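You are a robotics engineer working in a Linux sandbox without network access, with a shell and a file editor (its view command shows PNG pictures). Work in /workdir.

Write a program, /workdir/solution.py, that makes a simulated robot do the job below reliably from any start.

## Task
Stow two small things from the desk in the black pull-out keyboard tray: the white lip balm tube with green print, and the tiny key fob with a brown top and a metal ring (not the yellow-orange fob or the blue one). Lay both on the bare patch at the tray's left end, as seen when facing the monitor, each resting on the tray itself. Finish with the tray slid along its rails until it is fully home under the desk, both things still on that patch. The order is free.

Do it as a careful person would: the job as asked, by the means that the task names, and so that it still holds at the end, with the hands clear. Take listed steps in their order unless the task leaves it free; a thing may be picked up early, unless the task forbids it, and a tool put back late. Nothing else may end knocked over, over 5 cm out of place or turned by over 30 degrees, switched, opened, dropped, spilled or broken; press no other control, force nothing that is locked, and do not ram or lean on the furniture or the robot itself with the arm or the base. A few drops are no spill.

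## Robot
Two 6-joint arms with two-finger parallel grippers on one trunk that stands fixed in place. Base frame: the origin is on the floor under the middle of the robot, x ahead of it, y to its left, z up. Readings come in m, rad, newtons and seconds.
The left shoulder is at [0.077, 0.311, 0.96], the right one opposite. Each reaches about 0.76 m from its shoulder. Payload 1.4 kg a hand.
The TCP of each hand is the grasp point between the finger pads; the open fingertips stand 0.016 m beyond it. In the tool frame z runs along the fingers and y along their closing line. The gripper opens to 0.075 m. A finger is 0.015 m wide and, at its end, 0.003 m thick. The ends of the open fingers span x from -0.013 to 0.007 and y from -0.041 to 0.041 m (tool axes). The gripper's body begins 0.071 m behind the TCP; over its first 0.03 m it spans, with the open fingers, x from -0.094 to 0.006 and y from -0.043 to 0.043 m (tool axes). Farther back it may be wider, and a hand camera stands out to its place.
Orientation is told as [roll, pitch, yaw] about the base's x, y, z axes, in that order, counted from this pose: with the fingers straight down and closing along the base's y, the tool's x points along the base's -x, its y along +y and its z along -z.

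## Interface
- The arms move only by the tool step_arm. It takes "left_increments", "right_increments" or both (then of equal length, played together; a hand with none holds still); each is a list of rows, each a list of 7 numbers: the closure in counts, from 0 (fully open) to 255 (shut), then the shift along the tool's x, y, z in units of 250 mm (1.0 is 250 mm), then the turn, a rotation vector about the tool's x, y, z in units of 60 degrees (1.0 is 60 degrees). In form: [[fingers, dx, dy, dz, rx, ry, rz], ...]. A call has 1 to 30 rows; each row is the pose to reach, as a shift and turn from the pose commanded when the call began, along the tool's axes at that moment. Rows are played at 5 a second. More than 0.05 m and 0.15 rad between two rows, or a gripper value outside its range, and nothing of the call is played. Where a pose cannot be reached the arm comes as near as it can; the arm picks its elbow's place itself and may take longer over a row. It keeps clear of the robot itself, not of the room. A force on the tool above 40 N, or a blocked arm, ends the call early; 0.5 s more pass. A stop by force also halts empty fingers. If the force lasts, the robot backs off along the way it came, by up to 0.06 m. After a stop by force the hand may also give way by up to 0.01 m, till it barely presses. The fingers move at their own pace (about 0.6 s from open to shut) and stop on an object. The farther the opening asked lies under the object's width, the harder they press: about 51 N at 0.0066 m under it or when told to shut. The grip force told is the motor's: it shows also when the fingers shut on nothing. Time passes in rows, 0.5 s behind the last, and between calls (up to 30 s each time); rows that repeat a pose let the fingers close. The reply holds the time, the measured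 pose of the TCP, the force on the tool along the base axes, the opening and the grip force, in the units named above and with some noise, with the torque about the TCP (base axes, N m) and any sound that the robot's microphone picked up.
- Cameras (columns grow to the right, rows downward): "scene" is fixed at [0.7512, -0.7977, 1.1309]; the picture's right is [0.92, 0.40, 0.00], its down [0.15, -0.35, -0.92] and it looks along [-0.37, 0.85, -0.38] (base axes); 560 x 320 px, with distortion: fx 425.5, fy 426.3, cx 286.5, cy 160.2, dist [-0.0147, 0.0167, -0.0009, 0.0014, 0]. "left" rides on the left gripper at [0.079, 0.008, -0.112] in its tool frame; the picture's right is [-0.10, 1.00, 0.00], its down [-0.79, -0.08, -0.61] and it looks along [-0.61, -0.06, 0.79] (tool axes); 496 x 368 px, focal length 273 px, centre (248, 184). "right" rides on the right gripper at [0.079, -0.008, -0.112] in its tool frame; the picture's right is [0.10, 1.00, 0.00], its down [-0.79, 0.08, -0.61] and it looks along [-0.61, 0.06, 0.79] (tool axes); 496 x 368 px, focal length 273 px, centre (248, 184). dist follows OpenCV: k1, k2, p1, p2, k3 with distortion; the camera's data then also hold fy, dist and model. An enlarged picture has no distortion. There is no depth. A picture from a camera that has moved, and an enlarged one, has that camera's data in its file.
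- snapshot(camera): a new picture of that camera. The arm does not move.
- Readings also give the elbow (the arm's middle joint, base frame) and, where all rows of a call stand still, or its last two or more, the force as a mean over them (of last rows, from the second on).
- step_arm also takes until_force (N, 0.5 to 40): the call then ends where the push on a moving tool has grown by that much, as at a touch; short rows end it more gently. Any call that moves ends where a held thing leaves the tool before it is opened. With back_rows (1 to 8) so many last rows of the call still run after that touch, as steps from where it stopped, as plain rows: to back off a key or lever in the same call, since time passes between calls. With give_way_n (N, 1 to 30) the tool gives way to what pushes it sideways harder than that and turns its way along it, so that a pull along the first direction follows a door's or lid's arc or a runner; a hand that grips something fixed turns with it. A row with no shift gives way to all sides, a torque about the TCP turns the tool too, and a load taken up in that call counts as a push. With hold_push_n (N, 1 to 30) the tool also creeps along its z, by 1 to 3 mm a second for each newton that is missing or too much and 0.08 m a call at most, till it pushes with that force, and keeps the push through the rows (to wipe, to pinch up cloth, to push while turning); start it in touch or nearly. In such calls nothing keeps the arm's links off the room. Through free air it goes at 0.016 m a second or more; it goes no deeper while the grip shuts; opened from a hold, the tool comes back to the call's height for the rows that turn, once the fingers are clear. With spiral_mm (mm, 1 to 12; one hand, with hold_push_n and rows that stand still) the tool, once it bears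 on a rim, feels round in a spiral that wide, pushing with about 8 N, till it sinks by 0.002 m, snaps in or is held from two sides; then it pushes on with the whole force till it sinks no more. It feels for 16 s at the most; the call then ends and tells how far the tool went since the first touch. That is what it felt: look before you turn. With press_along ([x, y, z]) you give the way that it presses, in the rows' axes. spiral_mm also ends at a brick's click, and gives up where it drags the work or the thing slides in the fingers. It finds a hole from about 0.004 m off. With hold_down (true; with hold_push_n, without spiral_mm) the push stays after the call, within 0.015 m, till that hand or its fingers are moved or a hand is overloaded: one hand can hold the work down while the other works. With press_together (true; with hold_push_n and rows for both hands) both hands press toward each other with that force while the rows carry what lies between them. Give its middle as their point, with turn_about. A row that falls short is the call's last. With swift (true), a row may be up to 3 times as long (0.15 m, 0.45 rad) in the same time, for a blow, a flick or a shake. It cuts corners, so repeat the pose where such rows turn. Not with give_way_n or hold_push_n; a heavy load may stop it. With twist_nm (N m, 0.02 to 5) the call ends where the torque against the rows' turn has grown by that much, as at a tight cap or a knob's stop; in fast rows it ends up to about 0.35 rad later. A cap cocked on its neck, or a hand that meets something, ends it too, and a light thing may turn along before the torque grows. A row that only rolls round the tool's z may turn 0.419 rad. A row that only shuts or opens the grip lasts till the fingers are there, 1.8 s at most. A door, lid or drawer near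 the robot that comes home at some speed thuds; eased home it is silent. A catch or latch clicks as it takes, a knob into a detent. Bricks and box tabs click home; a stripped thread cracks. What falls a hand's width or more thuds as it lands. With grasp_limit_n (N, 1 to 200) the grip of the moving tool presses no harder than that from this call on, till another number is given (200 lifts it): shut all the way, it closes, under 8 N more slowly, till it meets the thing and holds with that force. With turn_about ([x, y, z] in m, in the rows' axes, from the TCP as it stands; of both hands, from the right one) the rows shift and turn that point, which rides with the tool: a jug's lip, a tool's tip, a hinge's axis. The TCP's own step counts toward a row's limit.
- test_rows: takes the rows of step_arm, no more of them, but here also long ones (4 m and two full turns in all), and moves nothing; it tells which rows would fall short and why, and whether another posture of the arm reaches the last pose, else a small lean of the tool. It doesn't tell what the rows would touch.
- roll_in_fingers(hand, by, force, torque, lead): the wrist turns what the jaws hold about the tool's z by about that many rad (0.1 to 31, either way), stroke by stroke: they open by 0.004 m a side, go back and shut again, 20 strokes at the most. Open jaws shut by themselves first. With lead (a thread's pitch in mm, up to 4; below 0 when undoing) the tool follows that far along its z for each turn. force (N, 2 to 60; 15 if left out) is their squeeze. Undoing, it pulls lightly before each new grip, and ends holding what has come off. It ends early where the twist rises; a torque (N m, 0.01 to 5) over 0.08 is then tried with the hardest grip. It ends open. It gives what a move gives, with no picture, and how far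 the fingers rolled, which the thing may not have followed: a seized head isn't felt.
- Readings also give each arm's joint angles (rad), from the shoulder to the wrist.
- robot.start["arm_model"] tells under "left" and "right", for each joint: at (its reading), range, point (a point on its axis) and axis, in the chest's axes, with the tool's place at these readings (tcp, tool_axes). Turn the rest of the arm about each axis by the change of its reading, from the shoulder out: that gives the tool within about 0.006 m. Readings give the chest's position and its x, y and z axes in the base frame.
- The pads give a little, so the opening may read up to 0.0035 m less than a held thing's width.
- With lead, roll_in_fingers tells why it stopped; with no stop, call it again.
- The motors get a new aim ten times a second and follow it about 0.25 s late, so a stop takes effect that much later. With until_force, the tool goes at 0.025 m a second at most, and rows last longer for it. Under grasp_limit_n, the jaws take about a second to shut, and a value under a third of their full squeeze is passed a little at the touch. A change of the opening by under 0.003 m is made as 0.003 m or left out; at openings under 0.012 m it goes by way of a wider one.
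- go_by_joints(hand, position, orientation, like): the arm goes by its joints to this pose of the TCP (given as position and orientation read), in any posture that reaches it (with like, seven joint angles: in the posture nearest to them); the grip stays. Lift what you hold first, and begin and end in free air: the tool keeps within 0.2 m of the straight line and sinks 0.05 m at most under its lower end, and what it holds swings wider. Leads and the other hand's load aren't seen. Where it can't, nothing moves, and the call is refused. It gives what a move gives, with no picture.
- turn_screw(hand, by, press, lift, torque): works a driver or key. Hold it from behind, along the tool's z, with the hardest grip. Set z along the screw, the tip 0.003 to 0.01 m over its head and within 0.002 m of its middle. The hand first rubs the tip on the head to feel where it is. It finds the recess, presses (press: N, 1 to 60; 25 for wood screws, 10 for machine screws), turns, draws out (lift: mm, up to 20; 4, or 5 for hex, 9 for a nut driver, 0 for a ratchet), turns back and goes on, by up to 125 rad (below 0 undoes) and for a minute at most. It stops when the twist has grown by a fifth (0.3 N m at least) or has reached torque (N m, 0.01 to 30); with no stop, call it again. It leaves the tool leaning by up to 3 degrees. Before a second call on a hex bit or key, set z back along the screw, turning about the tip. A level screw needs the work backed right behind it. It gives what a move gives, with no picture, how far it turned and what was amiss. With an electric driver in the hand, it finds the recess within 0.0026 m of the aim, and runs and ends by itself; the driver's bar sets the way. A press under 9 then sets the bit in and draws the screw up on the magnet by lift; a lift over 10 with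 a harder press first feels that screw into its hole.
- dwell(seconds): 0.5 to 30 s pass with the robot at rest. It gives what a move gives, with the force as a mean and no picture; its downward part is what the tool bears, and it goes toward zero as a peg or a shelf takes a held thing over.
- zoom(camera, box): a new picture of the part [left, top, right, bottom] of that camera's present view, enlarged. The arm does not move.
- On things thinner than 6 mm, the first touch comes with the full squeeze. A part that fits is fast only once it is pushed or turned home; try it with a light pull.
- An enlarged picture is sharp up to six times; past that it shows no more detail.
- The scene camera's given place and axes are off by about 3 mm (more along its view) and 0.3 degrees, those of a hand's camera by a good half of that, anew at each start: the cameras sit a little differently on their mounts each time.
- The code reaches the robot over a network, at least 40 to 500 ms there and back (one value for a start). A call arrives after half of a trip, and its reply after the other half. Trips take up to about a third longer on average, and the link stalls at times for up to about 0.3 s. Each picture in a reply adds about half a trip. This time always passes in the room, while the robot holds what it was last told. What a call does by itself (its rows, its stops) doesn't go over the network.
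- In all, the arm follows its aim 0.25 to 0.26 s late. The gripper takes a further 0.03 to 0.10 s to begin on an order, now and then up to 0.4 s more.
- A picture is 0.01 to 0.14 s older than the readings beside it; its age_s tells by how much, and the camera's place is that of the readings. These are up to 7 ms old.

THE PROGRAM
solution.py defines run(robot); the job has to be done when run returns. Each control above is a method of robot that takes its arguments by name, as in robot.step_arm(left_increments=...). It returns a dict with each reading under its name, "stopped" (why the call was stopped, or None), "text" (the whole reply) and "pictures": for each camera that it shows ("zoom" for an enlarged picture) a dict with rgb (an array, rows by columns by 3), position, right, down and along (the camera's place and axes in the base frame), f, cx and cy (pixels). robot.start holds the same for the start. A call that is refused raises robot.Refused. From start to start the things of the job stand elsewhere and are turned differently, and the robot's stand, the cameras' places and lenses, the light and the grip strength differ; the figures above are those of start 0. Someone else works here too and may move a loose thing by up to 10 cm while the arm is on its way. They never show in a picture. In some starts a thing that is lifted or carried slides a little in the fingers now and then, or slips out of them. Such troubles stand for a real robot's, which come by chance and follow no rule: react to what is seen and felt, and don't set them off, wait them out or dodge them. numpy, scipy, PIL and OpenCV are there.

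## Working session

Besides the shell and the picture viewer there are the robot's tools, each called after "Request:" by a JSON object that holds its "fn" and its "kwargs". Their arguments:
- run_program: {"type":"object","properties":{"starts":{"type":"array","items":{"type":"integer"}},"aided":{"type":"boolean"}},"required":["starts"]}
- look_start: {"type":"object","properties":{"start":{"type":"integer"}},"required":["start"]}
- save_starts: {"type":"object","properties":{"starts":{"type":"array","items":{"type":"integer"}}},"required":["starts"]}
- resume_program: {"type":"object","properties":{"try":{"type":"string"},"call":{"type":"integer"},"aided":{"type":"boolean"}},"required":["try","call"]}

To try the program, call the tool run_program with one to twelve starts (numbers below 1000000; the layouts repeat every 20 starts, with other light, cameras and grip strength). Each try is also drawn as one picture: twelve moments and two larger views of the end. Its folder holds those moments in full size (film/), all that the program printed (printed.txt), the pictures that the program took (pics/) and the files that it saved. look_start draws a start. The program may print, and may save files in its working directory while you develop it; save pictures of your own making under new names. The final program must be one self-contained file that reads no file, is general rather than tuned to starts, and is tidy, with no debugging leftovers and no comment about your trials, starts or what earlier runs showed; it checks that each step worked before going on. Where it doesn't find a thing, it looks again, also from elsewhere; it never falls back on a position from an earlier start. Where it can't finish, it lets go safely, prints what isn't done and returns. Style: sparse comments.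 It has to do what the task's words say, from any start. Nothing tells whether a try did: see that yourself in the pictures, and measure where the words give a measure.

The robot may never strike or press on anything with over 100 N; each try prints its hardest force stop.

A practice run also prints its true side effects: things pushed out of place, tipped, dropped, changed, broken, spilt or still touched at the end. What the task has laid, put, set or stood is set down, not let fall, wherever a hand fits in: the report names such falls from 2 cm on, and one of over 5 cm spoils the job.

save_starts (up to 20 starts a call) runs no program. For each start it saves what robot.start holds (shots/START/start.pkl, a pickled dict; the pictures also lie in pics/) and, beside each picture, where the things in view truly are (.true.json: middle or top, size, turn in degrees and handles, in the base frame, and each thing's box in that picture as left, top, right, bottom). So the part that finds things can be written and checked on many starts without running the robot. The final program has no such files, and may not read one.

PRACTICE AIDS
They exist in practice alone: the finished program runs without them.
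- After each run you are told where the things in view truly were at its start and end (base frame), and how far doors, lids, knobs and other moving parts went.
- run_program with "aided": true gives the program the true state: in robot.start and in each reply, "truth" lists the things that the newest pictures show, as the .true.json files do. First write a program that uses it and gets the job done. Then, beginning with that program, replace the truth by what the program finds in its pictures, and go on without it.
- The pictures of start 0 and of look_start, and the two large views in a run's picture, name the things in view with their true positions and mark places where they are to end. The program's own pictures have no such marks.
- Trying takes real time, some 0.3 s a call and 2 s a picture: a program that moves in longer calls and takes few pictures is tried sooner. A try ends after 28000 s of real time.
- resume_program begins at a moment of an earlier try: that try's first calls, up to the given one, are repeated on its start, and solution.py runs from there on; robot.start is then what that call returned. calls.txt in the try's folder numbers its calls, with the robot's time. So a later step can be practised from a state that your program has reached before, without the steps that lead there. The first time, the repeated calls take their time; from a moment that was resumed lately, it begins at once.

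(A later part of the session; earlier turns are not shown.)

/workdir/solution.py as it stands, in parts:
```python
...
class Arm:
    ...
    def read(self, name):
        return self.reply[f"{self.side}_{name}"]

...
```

```bash
cd /workdir/dev; cat p3_arm.py
```

```text
# ---------------------------------------------------------------- reach and clearance

# Boxes to keep clear of: (x0, x1, y0, y1, z0, z1).
DESK = np.array([
    (DESK_LEFT, 1.0, DESK_FRONT, 0.8, DESK_TOP - 0.026, DESK_TOP),
    (CLAMP_X - 0.025, CLAMP_X + 0.025, DESK_FRONT - 0.006, 0.145, 0.61, DESK_TOP + 0.005),
    (BOARD_LEFT, 0.7, 0.095, 0.2, DESK_TOP, 0.75),
    (BOARD_LEFT, 0.7, 0.2, 0.5, DESK_TOP, 0.81),
])
TRAY = np.array([
    (TRAY_LEFT, 0.62, TRAY_FRONT, 0.21, TRAY_TOP - 0.02, TRAY_TOP),
    (TRAY_LEFT, 0.62, TRAY_FRONT, -0.092, TRAY_TOP, 0.575),
    (KEYBOARD_LEFT, 0.43, -0.08, 0.06, TRAY_TOP, 0.606),
])
CLUTTER = np.array([
    (-0.145, 0.0, 0.275, 0.365, DESK_TOP, 0.724),  # remote control
    (-0.44, -0.305, 0.34, 0.545, DESK_TOP, 0.745),  # microphone, with a margin: foot, pole, boom
    (-0.42, -0.33, 0.37, 0.485, DESK_TOP, 1.0),
    (-0.425, -0.34, 0.26, 0.7, 0.975, 1.035),
    (-0.215, -0.06, 0.475, 0.7, DESK_TOP, 0.97),  # speaker
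])
# The robot's own plate, column and shoulders, in the base frame.
TRUNK = np.array([(-0.2, 0.16, -0.5, 0.5, 0.79, 0.86), (-0.1, 0.08, -0.08, 0.08, 0.0, 1.4),
                  (0.0, 0.13, 0.25, 0.37, 0.86, 1.03), (0.0, 0.13, -0.37, -0.25, 0.86, 1.03)])
# Balls (x, y, z, radius) round the hand without its fingertips, in the tool's frame.
HAND = np.array(
    [(x, y, z, 0.012) for x in (-0.082, -0.044, -0.005) for y in (-0.04, 0.0, 0.04) for z in (-0.067, -0.092)]
    + [(-0.044, 0.0, z, 0.036) for z in (-0.125, -0.165)]
    + [(0.079, 0.0, -0.112, 0.02), (0.035, 0.0, -0.12, 0.01)]
    + [(x, y, z, 0.006) for x, z in ((0.0, -0.025), (-0.03, -0.025), (-0.05, -0.045)) for y in (-0.03, 0.03)])
FINGERTIPS = np.array([(0.0, y, 0.004, 0.012) for y in (-0.02, 0.02)])
# Poses are those of this point between the pads, in the tool's frame. It rests this high when the tips touch.
PINCH = np.array([-0.001, 0.0, 0.010])
PINCH_HEIGHT = 0.008
TIP_CORNERS = np.array([(-0.004, 0.0, 0.006), (0.007, 0.0, 0.006)])
OPEN, AJAR, PARTED, SHUT = 0.075, 0.042, 0.032, 0.0
# The readings can't be trusted with the elbow straighter than this (rad).
LEAST_BEND = 0.7


def box_distance(points, boxes):
    beyond = np.maximum(boxes[:, 0::2] - points[..., None, :], points[..., None, :] - boxes[:, 1::2])
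    return (np.linalg.norm(np.maximum(beyond, 0), axis=-1) + np.minimum(beyond.max(-1), 0)).min(-1)


def drawn(pose, up, back=0.0):
    """The pose raised, and drawn back along the fingers."""
    position, rot = pose
    return position + up * UP - back * rot[..., 2], rot


def between(a, b, shares):
    """Poses at these shares of the straight way from a to b."""
    share = shares[:, None]
    return a[0] + share * (b[0] - a[0]), turn(share * rotvec(b[1] @ a[1].T)) @ a[1]


class Chain:
    """An arm's kinematics, for many poses at once, in the base frame."""

    def __init__(self, start, side):
        model = start["arm_model"][side]
        chest, axes = np.array(start["chest position"]), np.array(start["chest axes"])
        self.at = np.array(model["at"])
        self.low, self.high = np.array(model["range"]).T
        self.points = chest + np.array(model["point"]) @ axes
        self.axes = np.array(model["axis"]) @ axes
        self.tcp = chest + np.array(model["tcp"]) @ axes
        self.tool = (np.array(model["tool_axes"]) @ axes).T

    def forward(self, joints):
        """TCP, tool axes, and each joint's point and axis."""
        rot, shift = np.tile(np.eye(3), (len(joints), 1, 1)), np.zeros((len(joints), 3))
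        points, axes = [], []
        for point, axis, change in zip(self.points, self.axes, (joints - self.at).T):
            points.append(rot @ point + shift)
            axes.append(rot @ axis)
            rot = rot @ turn(change[:, None] * axis)
            shift = points[-1] - rot @ point
        return rot @ self.tcp + shift, rot @ self.tool, np.stack(points, 1), np.stack(axes, 1)

    def solve(self, positions, rotations):
        """Joint points, the elbow's bend, and whether each pose is reached away from the limits."""
        spare = np.minimum(0.06, (self.high - self.low) / 2)
        low, high = self.low + spare, self.high - spare
        low[3] = LEAST_BEND
        joints = np.tile([self.at[0], 1.0, 0.0, 1.5, 0.0, np.pi / 2, 0.0], (len(positions), 1))
        for _ in range(25):
            tcp, rot, points, axes = self.forward(joints)
            error = np.hstack([positions - tcp, 0.2 * rotvec(rotations @ rot.transpose(0, 2, 1))])
            jacobian = np.concatenate([np.cross(axes, tcp[:, None] - points), 0.2 * axes], -1)
            step = np.linalg.solve(jacobian @ jacobian.transpose(0, 2, 1) + 1e-4 * np.eye(7), jacobian @ error[..., None])
            joints = np.clip(joints + np.clip(step[..., 0], -0.4, 0.4), low, high)
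        return points, joints[:, 3], np.linalg.norm(error, axis=1) < 0.001


class Arm:
    """One arm. A pose is (position of the pinch point, tool axes) in the desk's frame."""

    def __init__(self, robot, side):
        self.robot, self.side = robot, side
        self.frame, self.room = BASE, np.vstack([DESK, TRAY, CLUTTER])
        self.chain = Chain(robot.start, side)
        self.reply = robot.start
        self.command = self.measured()
        self.opening = OPEN
        tcp, rot = self.command
        self.camera = View(robot.start["pictures"][side], Frame(tcp + rot @ PINCH, rot))

    def read(self, name):
        return self.reply[f"{self.side}_{name}"]

    def measured(self):
        return np.array(self.read("position")), Rotation.from_euler("xyz", self.read("orientation")).as_matrix() @ FINGERS_DOWN

    def from_base(self, tcp, rot):
        return self.frame.point(tcp + rot @ PINCH), self.frame.axes.T @ rot

    def to_base(self, position, rot):
        rot = self.frame.axes @ rot
        return position @ self.frame.axes.T + self.frame.origin - rot @ PINCH, rot

    @property
    def pose(self):
        return self.from_base(*self.measured())

    @property
    def aim(self):
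        return self.from_base(*self.command)

    @property
    def force(self):
        return np.array(self.read("force")) @ self.frame.axes

    @property
    def width(self):
        return self.read("gripper_width")

    def clearance(self, positions, rotations, tips=False, stretch=False, room=None):
        """Distance of arm and hand from the room for each pose, or of the elbow from its limit; -1 out of reach."""
        tcp, rot = self.to_base(positions, rotations)
        joints, bend, reached = self.chain.solve(tcp, rot)
        hand = np.vstack([HAND, FINGERTIPS]) if tips else HAND
        forearm = [joints[:, 3] + share * (joints[:, 4] - joints[:, 3]) for share in np.linspace(0, 1, 6)]
        balls = np.concatenate([tcp[:, None] + hand[:, :3] @ rot.transpose(0, 2, 1), np.stack(forearm + [joints[:, 5]], 1)], 1)
        radii = np.append(hand[:, 3], np.full(7, 0.042))
        room = self.room if room is None else room
        distance = (np.minimum(box_distance(self.frame.point(balls), room), box_distance(balls, TRUNK)) - radii).min(1)
        if stretch:
            distance = np.minimum(distance, 0.13 * (bend - LEAST_BEND))
        return np.where(reached, distance, -1.0)

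    def choose(self, positions, rotations, cost, retreats=()):
        """The cheapest pose that is clear, also when drawn (up, back) from there. Lack of room adds to the cost."""
        def total(batch, room):
            return np.where(room > 0.006, cost[batch] + np.interp(room, [0.0, 0.018, 0.03], [66, 12, 0]), np.inf)

        positions = np.broadcast_to(positions, (len(cost), 3))
        order = np.argsort(cost)
        best, pose = np.inf, None
        for first in range(0, len(order), 400):
            batch = order[first:first + 400]
            if cost[batch[0]] >= best:
                break
            room = self.clearance(positions[batch], rotations[batch], stretch=True)
            for retreat in retreats:
                free = total(batch, room) < best
                if free.any():
                    away = drawn((positions[batch[free]], rotations[batch[free]]), *retreat)
                    room[free] = np.minimum(room[free], self.clearance(*away, tips=True))
            totals = total(batch, room)
            if totals.min() < best:
                best, index = totals.min(), batch[totals.argmin()]
                pose = positions[index], rotations[index]
        return pose

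    def near(self, position, rot):
        """A clear pose at this position, turned as little as may be from these axes."""
        twists = np.radians(np.column_stack(combinations(np.arange(-28, 29, 4), np.arange(-28, 29, 4), np.arange(-40, 41, 10))))
        return self.choose(np.array(position), turn(twists) @ rot, np.linalg.norm(twists * [50, 50, 20], axis=1))

    def play(self, positions, rotations, openings=None, **options):
        """Command these poses, five a second. False if the robot stopped early or fell short."""
        tcp, rot = self.to_base(positions, rotations)
        openings = np.full(len(tcp), self.opening) if openings is None else openings
        for first in range(0, len(tcp), 30):
            part = slice(first, first + 30)
            origin, axes = self.command
            trailing = origin - self.measured()[0]
            rows = np.column_stack([255 * (1 - openings[part] / OPEN), (tcp[part] - origin) @ axes / 0.25,
                                    rotvec(axes.T @ rot[part]) / (np.pi / 3)])
            self.reply = self.robot.step_arm(**{f"{self.side}_increments": rows.tolist()}, **options)
            if self.reply["stopped"] or "out of reach" in self.reply["text"]:
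                position, axes = self.measured()
                self.command = position if self.reply["stopped"] else position + trailing, axes
                return False
            self.command = tcp[part][-1], rot[part][-1]
        return True

    def move(self, goal, speed=0.12):
        """Take the command to the goal along a straight line, easing in and out."""
        start = self.aim
        seconds = max(np.linalg.norm(goal[0] - start[0]) / speed, np.linalg.norm(rotvec(goal[1] @ start[1].T)) / 0.45)
        count = int(np.ceil(seconds * 7.5 + 0.01))
        share = np.arange(1, count + 1) / count
        return self.play(*between(start, goal, share * share * (3 - 2 * share)))

    def shift(self, offset, speed=0.08):
        position, rot = self.aim
        return self.move((position + offset, rot), speed)

    def settle(self, goal, tolerance=0.002):
        """The joints are soft: command past the goal till the readings agree with it."""
        for _ in range(6):
            (position, rot), (aimed, aimed_rot) = self.pose, self.aim
            error, twist = goal[0] - position, goal[1] @ rot.T
            if np.abs(error).max() < tolerance and np.linalg.norm(rotvec(twist)) < 0.03:
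                break
            if np.linalg.norm(aimed - position) > 0.03 or not self.move((aimed + error, twist @ aimed_rot), 0.06):
                return False
        return True

    def route(self, goal, area):
        """Waypoints of a clear way to the goal: straight, or by one or two poses in the area."""
        start = self.aim
        ends = self.clearance(np.array([start[0], goal[0]]), np.array([start[1], goal[1]]), tips=True)
        if ends[1] < 0.004:
            return None
        wanted = 0.03 if ends[0] < -0.5 else min(0.03, ends.min() - 0.003)

        def room(a, b):
            pairs = [between(p, q, np.linspace(0.07, 0.93, 13)) for p, q in zip(a, b)]
            return self.clearance(*map(np.concatenate, zip(*pairs)), tips=True).reshape(len(pairs), -1).min(1)

        def length(a, b):
            return np.linalg.norm(a[0] - b[0]) + 0.1 * np.linalg.norm(rotvec(a[1] @ b[1].T))

        direct = room([start], [goal])[0]
        if direct >= wanted:
            return [goal]
        random = np.random.default_rng(0)
        places = random.uniform(area[0::2], area[1::2], (1500, 3))
        outward = places - self.frame.point(self.chain.points[0])
        headings = np.degrees(np.arctan2(outward[:, 1], outward[:, 0])) + random.uniform(-100, 100, len(places))
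        rotations = tool(headings, random.uniform(-5, 50, len(places)), random.uniform(-20, 20, len(places)))
        free = np.flatnonzero(self.clearance(places, rotations, tips=True) >= wanted)
        vias = sorted(((places[i], rotations[i]) for i in free), key=lambda via: length(start, via) + length(via, goal))[:200]
        ways = [(direct, [goal])]
        if vias:
            out, home = room([start] * len(vias), vias), room(vias, [goal] * len(vias))
            ways += [(min(a, b), [via, goal]) for a, b, via in zip(out, home, vias)]
            if max(way[0] for way in ways) < wanted:
                best_out, best_home = (np.argsort(-np.minimum(side, wanted), kind="stable")[:12] for side in (out, home))
                first, second = combinations(best_out, best_home)
                link = room([vias[i] for i in first], [vias[i] for i in second])
                ways += [(min(out[i], c, home[j]), [vias[i], vias[j], goal]) for i, j, c in zip(first, second, link)]
        best, way = max(ways, key=lambda way: min(way[0], wanted))
        return way if best >= min(wanted, 0.008) else None

    def travel(self, goal, area=(-0.6, 0.1, -0.3, 0.3, 0.76, 1.12), speed=0.15):
        """Go by a clear way. Where the arm gets in its own way, swing out from the shoulder and try again."""
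        for _ in range(3):
            way = self.route(goal, area)
            if way is None:
                return False
            if all(self.move(pose, speed) for pose in way):
                return True
            position, rot = self.aim
            outward = (position - self.frame.point(self.chain.points[0])) * [1, 1, 0]
            wider = not self.reply["stopped"] and self.near(position + 0.05 * outward / np.linalg.norm(outward), rot)
            if not (wider and self.move(wider)):
                return False
        return False

    def set_opening(self, opening, rows=2, **options):
        """A tilted hand rises as it opens, so that its lower finger keeps its height."""
        position, rot = self.aim
        openings = np.append(np.linspace(min(self.width, OPEN), opening, rows)[1:], opening)
        rises = np.maximum(openings - self.width, 0) * abs(rot[2, 1]) * 0.7
        self.opening = opening
        return self.play(position + np.outer(rises, UP), np.tile(rot, (rows, 1, 1)), openings, **options)

    def lift(self, height):
        position, rot = self.aim
        return self.move((np.append(position[:2], self.pose[0][2] + height + 0.008), rot), 0.08)

    def touch_down(self, lowest):
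        """Go down in small steps till the tool stops following. Returns the height felt under the tips, or None."""
        heights, pushes = [self.pose[0][2]], [self.force[2]]
        while heights[-1] > lowest and len(heights) < 40:
            if not self.shift(-0.003 * UP):
                return None
            heights.append(self.pose[0][2])
            pushes.append(self.force[2])
            stalled = len(heights) > 3 and heights[-4] - heights[-1] < 0.0025
            if stalled and pushes[-1] > 3.5 and self.aim[0][2] < heights[-1] - 0.009:
                self.shift((heights[-1] + 0.001 - self.aim[0][2]) * UP)
                position, rot = self.pose
                return position[2] + (TIP_CORNERS @ rot[2]).min() - abs(rot[2, 1]) * self.width / 2
        return None

    def look(self, at=None):
        """A picture from the hand's camera; enlarged round a point if one is given."""
        if at is None:
            return View(self.robot.snapshot(camera=self.side)["pictures"][self.side], self.frame)
        position, rot = self.pose
        size = np.array(self.camera.rgb.shape[1::-1])
        corner = np.clip(self.camera.pixels((at - position) @ rot) - size / 4, 0, size / 2)
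        box = [int(value) for value in (*corner, *(corner + size / 2))]
        return View(self.robot.zoom(camera=self.side, box=box)["pictures"]["zoom"], self.frame)
```

```bash
cd /workdir/dev; cat p4_job.py
```

```text
# ---------------------------------------------------------------- the job

DESK_AREA = (DESK_LEFT - 0.05, 0.07, DESK_FRONT - 0.035, 0.48)
TRAY_AREA = (TRAY_LEFT - 0.03, 0.2, TRAY_FRONT - 0.03, 0.16)
DESK_LOOKOUTS = [(-0.2, 0.04, 0.85), (-0.3, 0.1, 0.85), (-0.1, 0.13, 0.85), (-0.22, 0.2, 0.83), (-0.33, 0.02, 0.83)]
TRAY_LOOKOUTS = [(-0.03, -0.11, 0.635), (-0.04, -0.13, 0.68), (0.0, -0.06, 0.68)]
LOW_OVER_DESK = (DESK_LEFT + 0.04, -0.02, DESK_FRONT + 0.03, 0.3, DESK_TOP + 0.06, DESK_TOP + 0.09)
LOW_OVER_TRAY = (-0.03, 0.03, -0.07, 0.03, TRAY_TOP + 0.05, TRAY_TOP + 0.09)
BEFORE_TRAY = (-0.05, 0.3, -0.35, -0.05, 0.7, 1.0)
WATCH, REST = (-0.13, -0.03, 0.8), (-0.27, 0.02, 0.88)
HIGH_HOVER, LOW_HOVER = (0.04, 0.05), (0.032, 0.012)
CARRY_HEIGHT = DESK_TOP + 0.053
GRIP_FORCE = 20


def gaps(points, others):
    """Least distance, seen from above, from each set of points to the others."""
    return np.linalg.norm(points[..., None, :2] - others[:, :2], axis=-1).min((-1, -2))


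def finger_marks(positions, rotations, opening):
    tips = np.array([(x, side * (opening / 2 + 0.004), 0.0) for x in (-0.008, 0.006) for side in (-1, 1)])
    return positions[..., None, :] + tips @ rotations.transpose(0, 2, 1)


def patch_margin(points):
    return (PATCH - np.abs(points[..., :2])).min((-1, -2))


def bearing(axes):
    return np.arctan2(axes[..., 1, 0], axes[..., 0, 0])


class Job:
    def __init__(self, robot):
        self.robot = robot
        self.left, self.right = Arm(robot, "left"), Arm(robot, "right")
        self.things = [Balm(), Fob()]
        self.seen = {}
        self.lost = {}  # where a thing was last known to be
        self.laid = []  # the things that were set down in the tray, in order
        self.failures = {thing: 0 for thing in self.things}
        self.tray_level = TRAY_TOP + 0.005
        self.holding = False
        self.home, self.doubt = TRAY_FRONT + TRAY_TRAVEL - 0.005, 0.035  # where the pushing fingers should end
        self.drags = [0.0]  # the forces at which the tray has slid
        self.tray_home = False

    def do(self):
        self.locate_desk()
        self.locate_tray()
        for chances_left in (2, 1, 0):
            while self.unstowed():
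                self.stow(min(self.unstowed(), key=self.failures.get))
            self.withdraw_left(WATCH, tool(0, 24))
            pose, height = self.approach_tray()
            if self.undisturbed() or not chances_left:
                self.withdraw_left(REST, tool(20, 15))
                return self.close_tray(pose, height)
            self.withdraw_right()
            for thing in self.things:
                self.forget(thing)
            for thing in self.things:
                self.search(thing)

    def unstowed(self):
        def stowed(thing):
            seen = self.seen.get(thing)
            if not (thing in self.laid and seen and seen.in_tray):
                return False
            foot = seen.place(thing.FOOT)
            if self.failures[thing] >= 3:
                return patch_margin(foot.mean(0, keepdims=True)) > 0
            crowded = thing is self.laid[-1] and gaps(foot, self.neighbour(thing, True)) < 0.003
            return patch_margin(foot) > -0.006 and not crowded  # about what a sighting may be off by

        return [thing for thing in self.things if not stowed(thing)]

    def neighbour(self, thing, in_tray):
        """The other thing's footprint, if it lies on this surface."""
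        other = next(t for t in self.things if t is not thing)
        seen = self.seen.get(other)
        return seen.place(other.FOOT) if seen and seen.in_tray == in_tray else np.full((1, 3), 9.0)

    # ------------------------------------------------------------ looking

    def locate_desk(self):
        frame = find_desk(self.robot.start["pictures"]["scene"])
        for camera in ("scene", "right", "left"):
            if frame is None:
                (self.left if camera == "left" else self.right).shift(0.05 * UP)
                frame = find_desk(self.robot.snapshot(camera=camera)["pictures"][camera])
        if frame is None:
            raise Trouble("the desk wasn't found")
        self.left.frame = self.right.frame = frame
        self.withdraw_right()

    def withdraw_left(self, place, rot):
        pose = self.left.near(place, rot)
        if not (pose and self.left.travel(pose)):
            raise Trouble("the left hand couldn't make room")

    def withdraw_right(self):
        arm = self.right
        if arm.pose[0][2] < DESK_TOP:
            arm.shift(0.08 * UP - 0.02 * AHEAD)
        if not arm.travel(arm.from_base(np.array([0.25, -0.4, 0.98]), FINGERS_DOWN)):
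            raise Trouble("the right hand couldn't make room")

    def look_from(self, place, heading, pitch):
        pose = self.left.near(place, tool(heading, pitch))
        return self.left.look() if pose and self.left.travel(pose) else None

    def locate_tray(self):
        """The left arm reads wrongly at the end of its reach: tie its frame to the tray as its own camera sees it."""
        arm, total = self.left, np.zeros(2)
        for place in [TRAY_LOOKOUTS[i] for i in (0, 0, 1, 0, 1)]:
            view = self.look_from(place, 90, 5)
            shift = view and find_tray(view)
            if shift is not None:
                total += shift
                arm.frame = arm.frame.shifted(*shift)
                arm.room = np.vstack([DESK, TRAY, CLUTTER - np.repeat([*total, 0.0], 2)])
                if np.linalg.norm(shift) < 0.02:
                    return
        raise Trouble("the tray wasn't found")

    def spot(self, thing, view):
        found = [thing.find(view, DESK_TOP, DESK_AREA), thing.find(view, self.tray_level, TRAY_AREA)] if view else []
        seen = max(filter(None, found), key=lambda seen: seen.score, default=None)
        return seen and self.note(thing, seen)

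    def note(self, thing, seen):
        """Keep a sighting. Where it hardly shows which way the fob points, an earlier one may tell."""
        old = self.seen.get(thing)
        if old and old.sureness > seen.sureness < 0.08 and np.linalg.norm(old.xy - seen.xy) < 0.04:
            seen.angle, seen.sureness = old.angle + wrap(seen.angle - old.angle, np.pi / 2), old.sureness
        self.seen[thing] = seen
        return seen

    def forget(self, thing):
        if thing in self.seen:
            self.lost[thing] = self.seen.pop(thing).middle

    def glance(self, thing):
        return self.spot(thing, self.left.look(self.seen[thing].middle)) or self.spot(thing, self.left.look())

    def search(self, thing):
        lookouts = [(place, 70, 15) for place in DESK_LOOKOUTS] + [(place, 90, 5) for place in TRAY_LOOKOUTS]
        if thing in self.lost:
            lookouts.sort(key=lambda lookout: np.linalg.norm(lookout[0] - self.lost[thing] - [-0.02, -0.08, 0.12]))
        for lookout in lookouts + [(place, heading - 50, pitch) for place, heading, pitch in lookouts]:
            view = thing not in self.seen and self.look_from(*lookout)
            for other in self.things:
                if other not in self.seen:
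                    self.spot(other, view)
        if thing not in self.seen:
            raise Trouble(f"the {thing.name} wasn't found")
        return self.seen[thing]

    def check(self, thing):
        """Look where a thing that was just set down lies, and its neighbour."""
        view = self.left.look(self.seen[thing].middle)
        for other in self.laid[:-1]:
            self.spot(other, view)
        if not self.spot(thing, view):
            self.forget(thing)
            self.search(thing)

    def undisturbed(self):
        """Whether the things, seen from aside, still lie to each other as they did from close by."""
        view = self.left.look(np.array([0.0, -0.01, TRAY_TOP]))
        found = [thing.find(view, TRAY_TOP, TRAY_AREA) for thing in self.things]
        if not all(found):
            return False
        first, second = (now.xy - self.seen[thing].xy for thing, now in zip(self.things, found))
        return np.linalg.norm(first - second) < 0.013

    # ------------------------------------------------------------ picking up

    def plan_grasp(self, thing, seen):
        flips, slews, pitches, rolls = combinations([0, 180], thing.SLEWS, np.arange(-8, 45, 4), np.arange(-20, 21, 5))
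        headings = np.degrees(seen.angle) + flips + slews
        rotations = tool(headings, pitches, rolls)
        crowding = np.maximum(0.008 - gaps(finger_marks(seen.middle, rotations, AJAR), self.neighbour(thing, seen.in_tray)), 0)
        turning = np.linalg.norm(rotvec(rotations @ self.left.pose[1].T), axis=1)
        grazing = 0.1 * np.maximum(pitches - 24, 0) ** 2  # a low camera judges distance badly
        cost = (0.5 * np.abs(pitches - thing.PITCH) + grazing + 0.8 * np.abs(rolls) + 0.05 * rolls ** 2
                + 0.7 * np.abs(slews) + 3 * turning + 3 * np.abs(wrap(np.radians(headings - 55))) + 1000 * crowding)
        return self.left.choose(seen.middle, rotations, cost, [LOW_HOVER, (0.05, 0.0)])

    def hover(self, thing, seen):
        """Bring the fingers just over the thing, looking anew at each stage. Returns where it lies."""
        stage = HIGH_HOVER
        for _ in range(7):
            grasp = self.plan_grasp(thing, seen)
            pose = grasp and (drawn(grasp, *stage) if stage is LOW_HOVER else self.left.near(*drawn(grasp, *stage)))
            if not pose or not self.left.travel(pose):
                return None
            before, seen = seen, self.glance(thing)
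            if not seen:
                return None
            moved = np.linalg.norm(seen.xy - before.xy)
            if stage is LOW_HOVER and moved < 0.02 and abs(wrap(seen.angle - before.angle, np.pi)) < 0.3:
                return seen
            stage = LOW_HOVER if moved < 0.05 else HIGH_HOVER
        return None

    def straddle(self, thing, seen):
        """Set the fingertips down on either side of the thing. Returns where it lies."""
        arm = self.left
        grasp = self.plan_grasp(thing, seen)
        if not grasp or not arm.move(drawn(grasp, 0.032)):
            return None
        position, rot = drawn(grasp, 0.022)
        for slack in thing.SLACK + np.array([0.0, 0.0005, 0.002, 0.004]):
            level = arm.settle((position, rot)) and arm.touch_down(seen.level - 0.012)
            if not level:
                return None
            pinch = arm.pose[0]
            found = thing.find(arm.look(pinch), level, pinch[[0, 0, 1, 1]] + [-0.06, 0.06, -0.06, 0.06])
            if not found:  # too dark under the hand, or gone: the grip will tell
                return seen
            seen = self.note(thing, found)
            along, across, _ = np.abs((seen.middle - pinch) @ spin(bearing(rot)))
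            if along < slack and across < 0.006:
                return seen
            if across > 0.015:
                return None
            position = np.append(seen.xy, pinch[2] + 0.011)
            arm.lift(0.025)
        return None

    def grips(self):
        return 0.009 < self.left.width < 0.023

    def pick(self, thing):
        """Returns the thing's axes in the tool's frame and how far its middle lies along its x from the pinch, or None."""
        arm = self.left
        if arm.opening != AJAR:
            arm.set_opening(AJAR)
        seen = self.hover(thing, self.search(thing))
        seen = seen and self.straddle(thing, seen)
        if not seen:
            return None
        pinch, rot = arm.pose
        axes = spin(seen.angle + wrap(bearing(rot) - seen.angle, np.pi / 2))  # the jaws turn it square
        self.laid = [other for other in self.laid if other is not thing]
        arm.set_opening(SHUT, grasp_limit_n=GRIP_FORCE)
        self.holding = self.grips()
        return (rot.T @ axes, (seen.middle - pinch) @ axes[:, 0]) if self.holding else None

    # ------------------------------------------------------------ setting down

    def plan_place(self, thing, held, offset):
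        headings, pitches, rolls, spots = combinations(
            np.arange(-30, 121, 10), np.arange(0, 49, 4), np.arange(-12, 29, 4), np.arange(len(thing.SPOTS)))
        rotations = tool(headings, pitches, rolls)
        axes = rotations @ held
        foot = (thing.FOOT + [offset, 0.0, 0.0]) @ spin(bearing(axes)).transpose(0, 2, 1)
        middles = (foot.min(1) + foot.max(1))[:, :2] / 2
        positions = np.column_stack([thing.SPOTS[spots] - middles, np.full(len(foot), TRAY_TOP + PINCH_HEIGHT)])
        foot = foot + positions[:, None]
        there = self.neighbour(thing, True)
        to_come = [Sighting(*t.SPOTS[0], np.pi / 2, TRAY_TOP, 0.0).place(t.FOOT) for t in self.unstowed() if t is not thing]
        gap = np.minimum(gaps(foot, np.vstack([there] + to_come)), gaps(finger_marks(positions, rotations, PARTED), there) + 0.002)
        margin = patch_margin(foot)
        depth = np.maximum(positions[:, 1] + 0.035, 0)  # near the desk's edge it would be hard to get at again
        cost = (thing.awkwardness(axes) + 0.4 * np.abs(rolls) + 400 * depth
                + 900 * np.maximum(0.019 - gap, 0) + 600 * np.maximum(0.02 - margin, 0)
                + 4000 * np.maximum(0.012 - np.minimum(gap, margin), 0))
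        return self.left.choose(positions, rotations, cost, [(up, 0.0) for up in (0.05, 0.08, 0.11, 0.17)])

    def carry(self, place):
        """Stay low over the desk, and never over the floor beside the tray."""
        arm = self.left
        position, rot = arm.pose
        if position[2] > HALFWAY:
            if not (arm.lift(CARRY_HEIGHT - position[2]) and self.grips()):
                return False
            edge = arm.near((-0.015, DESK_FRONT + 0.03, CARRY_HEIGHT + 0.012), place[1])
            if not (edge and arm.travel(edge, LOW_OVER_DESK) and arm.move((np.append(place[0][:2], CARRY_HEIGHT), place[1]))):
                return False
        elif not (arm.lift(0.04) and self.grips() and arm.travel(drawn(place, 0.06), LOW_OVER_TRAY)):
            return False
        return arm.move(drawn(place, 0.045)) and arm.settle(drawn(place, 0.034), 0.003) and self.grips()

    def let_go(self):
        """Set down what is held, part the fingers slowly and lift them straight up."""
        arm = self.left
        position, rot = arm.pose
        if self.holding and self.grips():
            level = DESK_TOP if position[1] > DESK_FRONT and position[2] > HALFWAY else TRAY_TOP
            arm.move((np.append(position[:2], min(position[2], level + 0.04)), rot), 0.06)
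            arm.touch_down(level - 0.012)
        self.holding = False
        if arm.opening < PARTED:
            arm.set_opening(PARTED, rows=6)
        arm.lift(0.045)

    def stow(self, thing):
        if self.failures[thing] >= 7:
            raise Trouble(f"too many tries at the {thing.name}")
        held = self.pick(thing)
        place = held and self.plan_place(thing, *held)
        level = place and self.carry(place) and self.left.touch_down(TRAY_TOP - 0.012)
        if level and self.grips():
            self.holding = False
            self.let_go()
            self.seen[thing] = Sighting(*place[0][:2], bearing(place[1] @ held[0]), level, 0.0, 0.08)
            self.tray_level = level
            self.laid.append(thing)
            self.check(thing)
        else:
            self.forget(thing)
            if held:
                self.lost[thing] = self.left.pose[0]
            self.let_go()
            self.search(thing)
        self.failures[thing] += thing in self.unstowed()

    # ------------------------------------------------------------ the tray

    def plan_push(self):
        """The pose of the shut fingers for each y and z on the way; they level out to pass under the desk."""
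        def pose(x, first, last, y, z):
            share = np.clip((y - TRAY_FRONT) / (TRAY_TRAVEL - 0.02), 0, 1)
            return np.stack(np.broadcast_arrays(x, y, z), -1), tool(90, first + share * (last - first))

        options = combinations(np.arange(0.02, 0.21, 0.02), np.arange(40, 65, 4), np.arange(69, 88, 3))
        ys = np.linspace(TRAY_FRONT - 0.05, TRAY_FRONT + TRAY_TRAVEL + 0.02, 8)
        fixed = np.vstack([DESK, CLUTTER])
        room = np.min([self.right.clearance(*pose(*options, y, TRAY_TOP), stretch=True, room=fixed) for y in ys], 0)
        best = np.argmax(np.minimum(room, 0.035) - 0.02 * np.abs(options[0] - 0.08) + 1e-4 * options[1])
        if room[best] < 0.008:
            raise Trouble("the tray is out of reach")
        return lambda y, z: pose(*(values[best] for values in options), y, z)

    def feel_tray(self):
        """The height at which to push the tray's thin front edge, felt from above beside the keyboard."""
        arm = self.right
        spot = arm.near((0.025, TRAY_FRONT + 0.02, TRAY_TOP + 0.045), tool(90, 45))
        if not (spot and arm.travel(drawn(spot, 0.06), BEFORE_TRAY) and arm.move(spot) and arm.settle(spot, 0.003)):
            raise Trouble("the right hand didn't get to the tray")
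        level = arm.touch_down(TRAY_TOP - 0.012) or TRAY_TOP
        arm.lift(0.02)
        return level - 0.005

    def push(self, pose, height):
        """Push on till the tray stands at its stop. False if the fingers slide off its edge, or it sticks."""
        arm, step, still, touching = self.right, 0.006, 0, False
        for _ in range(100):
            aimed, before = arm.aim[0], arm.pose[0]
            # The soft arm gives way downward under the push: aim higher by a share of its lag.
            rise = np.interp(aimed[1] - before[1], [0.0, 0.025, 0.125], [0.0, 0.017, 0.045]) + height - before[2]
            went = arm.move((np.array([aimed[0], aimed[1] + step, height + rise]), pose(before[1] + step, height)[1]), 1.3 * step)
            _, y, z = arm.pose[0]
            lag, force = arm.aim[0][1] - y, -arm.force[1]
            if went and abs(z - height) > 0.012 or lag > 0.11 or y > self.home + 0.05:
                return False
            if not touching and lag > 0.0075:
                touching, height = True, z - 0.003  # bearing down a little, the fingers push lengthwise, like a strut
            if self.doubt > 0.015 and lag > 0.009 and y < TRAY_FRONT + 0.03:
                self.home, self.doubt = y + TRAY_TRAVEL + 0.005, 0.015
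            still = 0 if y - before[1] > 0.4 * step else still + 1
            under_way = not still and y > self.home - TRAY_TRAVEL + 0.012
            if under_way and force > np.median(self.drags[-7:]) - 5:
                self.drags.append(force)
            strain = np.linalg.norm(arm.force)
            at_stop = still and (force > np.median(self.drags[-7:]) + max(8.5 - 1.5 * still, 4) or strain > 30)
            short = self.home - self.doubt - y
            if not went or strain > 37 or at_stop and short < 0:
                return short < 0
            step = 0.02 if under_way and short > 0.025 else 0.006 if short > 0.008 else 0.003
        return False

    def approach_tray(self):
        """Set the right hand's shut fingers before the tray's edge. Returns their way and their height."""
        arm = self.right
        arm.set_opening(SHUT, grasp_limit_n=GRIP_FORCE)
        height, pose = self.feel_tray(), self.plan_push()
        ready = pose(TRAY_FRONT - 0.035, height)
        if not (arm.move(drawn(ready, 0.04)) and arm.move(ready, 0.06) and arm.settle(ready)):
            raise Trouble("the right hand didn't get before the tray")
        return pose, height

    def close_tray(self, pose, height):
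        arm = self.right
        for _ in range(5):
            self.tray_home = self.push(pose, height)
            _, y, z = arm.pose[0]
            height += 0.004 * np.sign(height - z) * (abs(height - z) > 0.008)
            ready = pose(y - 0.045, height)
            arm.move(pose(y - 0.045, z), 0.06)
            if self.tray_home or not (arm.move(ready, 0.06) and arm.settle(ready)):
                break
        arm.move(pose(min(y - 0.065, TRAY_FRONT + 0.07), height))
        if not self.tray_home:
            raise Trouble("the tray didn't slide all the way")


def run(robot):
    job = Job(robot)
    try:
        job.do()
        print("Done: the key fob and the lip balm lie on the patch, and the tray is home.")
    except (Trouble, robot.Refused) as trouble:
        undone = [f"the {thing.name} isn't stowed" for thing in job.unstowed()] + ["the tray isn't home"]
        print(f"Not done ({trouble}): {', '.join(undone)}.")
        if job.holding:
            job.let_go()
```

```bash
cd /workdir; dev/build.sh; python -c "import ast;ast.parse(open('solution.py').read());print('ok')"; cat dev/wrap.py; cat dev/build.sh
```

```text
1181 ../solution.py
ok


# ---- development logging
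import pickle, time, traceback
np.set_printoptions(precision=4, suppress=True, linewidth=200)
_LOG = []
_S = {}
def _truth(name):
    t = _S.get("truth") or []
    if isinstance(t, dict): t = t.get("things", [])
    f = _S["job"].left.frame
    out = None
    for x in t:
        if x["name"] == name and "centre" in x:
            out = [f.point(x["centre"]), x.get("yaw"), x.get("tilt"), x.get("now")]
    return out
def _t():
    fb, f, b, c = (_truth(n) for n in ("brown key fob's button", "brown key fob", "lip balm", "lip balm cap"))
    s = ""
    if f: s += f" |fob {fb[0] if fb else f[0]} yaw {(f[1]-45+180)%360-180:.0f} tilt {f[2]}" + (f" btn {fb[3]}" if fb and abs(fb[3])>0.0005 else "")
    if b and c: s += f" |balm {b[0]*0.74+c[0]*0.26} yaw {np.degrees(np.arctan2(*(b[0]-c[0])[1::-1])):.0f} tilt {b[2]}"
    return s
def _ang(rot):
    h, p, r = Rotation.from_matrix(rot @ FINGERS_DOWN).as_euler("ZYX", degrees=True)
    return f"({h:.0f},{-p:.0f},{-r:.0f})"
def _fmt(v):
    if isinstance(v, Sighting): return f"S({v.x:.4f} {v.y:.4f} {np.degrees(wrap(v.angle)):.0f} lv{v.level:.4f} sc{v.score:.2f} su{v.sureness:.2f})"
    if isinstance(v, tuple) and len(v) == 2 and getattr(v[1], "shape", 0) == (3, 3): return f"{v[0]}{_ang(v[1])}"
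    if isinstance(v, Thing): return v.name
    if isinstance(v, View): return "view"
    if isinstance(v, np.ndarray) and v.ndim > 1: return "arr"
    return str(v)[:80]
class _Proxy:
    def __init__(s, robot):
        s.r, s.start, s.Refused, s.n = robot, robot.start, robot.Refused, 0
        _S["truth"] = robot.start.get("truth"); _LOG.append(("start", {}, robot.start, None))
    def __getattr__(s, name):
        def call(**kw):
            r = getattr(s.r, name)(**kw); s.n += 1; _S["n"] = s.n
            if r.get("truth"): _S["truth"] = r["truth"]
            _S["clock"] = r.get("clock", _S.get("clock"))
            f = _S["job"].left.frame
            _LOG.append((name, kw, r, (f.origin, f.axes)))
            extra = [l for l in r["text"].split("\n") if l.startswith(("heard", "stopped")) or "short" in l or "reach" in l]
            if extra: print("   !!", s.n, extra)
            return r
        return call
def _spy(cls, name, state=False, truth=False):
    f = getattr(cls, name)
    def g(self, *a, **k):
        t = time.process_time(); r = f(self, *a, **k); t = time.process_time() - t
        arm = self if isinstance(self, Arm) else None
        st = f" @{_fmt(arm.pose)} d{np.round((arm.aim[0]-arm.pose[0])*1000)} F{np.round(arm.force)} w{arm.width}" if state else ""
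        print(f"[{_S.get('n',0)} t{_S.get('clock',0)}] {name}({', '.join(_fmt(x) for x in a[:2] if not isinstance(x, np.ndarray) or x.size<4)}) -> {_fmt(r)}{st}{_t() if truth else ''}" + (f" cpu{t:.1f}" if t > 1 else ""))
        return r
    setattr(cls, name, g)
for _n in ("travel", "settle", "touch_down", "set_opening"): _spy(Arm, _n, True, _n in ("touch_down", "set_opening"))
for _n in ("spot", "check", "straddle", "let_go", "undisturbed"): _spy(Job, _n, truth=True)
for _n in ("plan_place", "carry", "locate_tray", "hover", "feel_tray", "push", "search", "pick", "withdraw_right"): _spy(Job, _n)
_find_tray = find_tray
def find_tray(view):
    r = _find_tray(view)
    print("find_tray", r, match(view, greyness(view.rgb), CORNER_PATTERN, TRAY_TOP, (TRAY_LEFT, TRAY_FRONT), np.radians(np.arange(-8, 9)), 0.06, 0.001))
    return r
_find = Thing.find
def _f(self, view, level, area):
    r = _find(self, view, level, area)
    if level == TRAY_TOP: print("   aside", self.name, _fmt(r))
    return r
Thing.find = _f
_init = Job.__init__
def _i(self, robot): _S["job"] = self; _init(self, robot)
Job.__init__ = _i
_move = Arm.move
def _m(self, *a, **k):
    r = _move(self, *a, **k)
    if self.side == "right" and self.pose[0][2] < 0.62:
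        t = _truth("keyboard tray")
        print(f"  push [{_S['n']}] @{_fmt(self.pose)} d{np.round((self.aim[0]-self.pose[0])*1000)} F{np.round(self.force)} tray {t[3] if t else None}")
    return r
Arm.move = _m
_run = run
def run(robot):
    try:
        import contextlib, io
        buf = io.StringIO()
        try:
            with contextlib.redirect_stdout(buf):
                _run(_Proxy(robot))
        finally:
            open("trace.txt", "w").write(buf.getvalue())
            print("\n".join([l for l in buf.getvalue().split("\n") if l.startswith(("   !!", "Done", "Not done")) or "-> False" in l or ("-> None" in l and "let_go" not in l and "locate_" not in l and "check(" not in l)][-12:])[-1500:])
        for x in (robot.start.get("truth") or []):
            if "top" in x and x["name"] == "keyboard tray": print("true origin in final frame", _S["job"].left.frame.point(x["top"]))
    except Exception:
        traceback.print_exc(); print(traceback.format_exc())
    finally:
        pickle.dump(_LOG, open("log.pkl", "wb"))
#!/bin/bash
cd /workdir/dev
if [ "$1" = final ]; then cat p0_head.py p1_furniture.py p2_things.py p3_arm.py p4_job.py > ../solution.py
else cat p0_head.py p1_furniture.py p2_things.py p3_arm.py p4_job.py wrap.py > ../solution.py; fi
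python -m py_compile ../solution.py && wc -l ../solution.py
```

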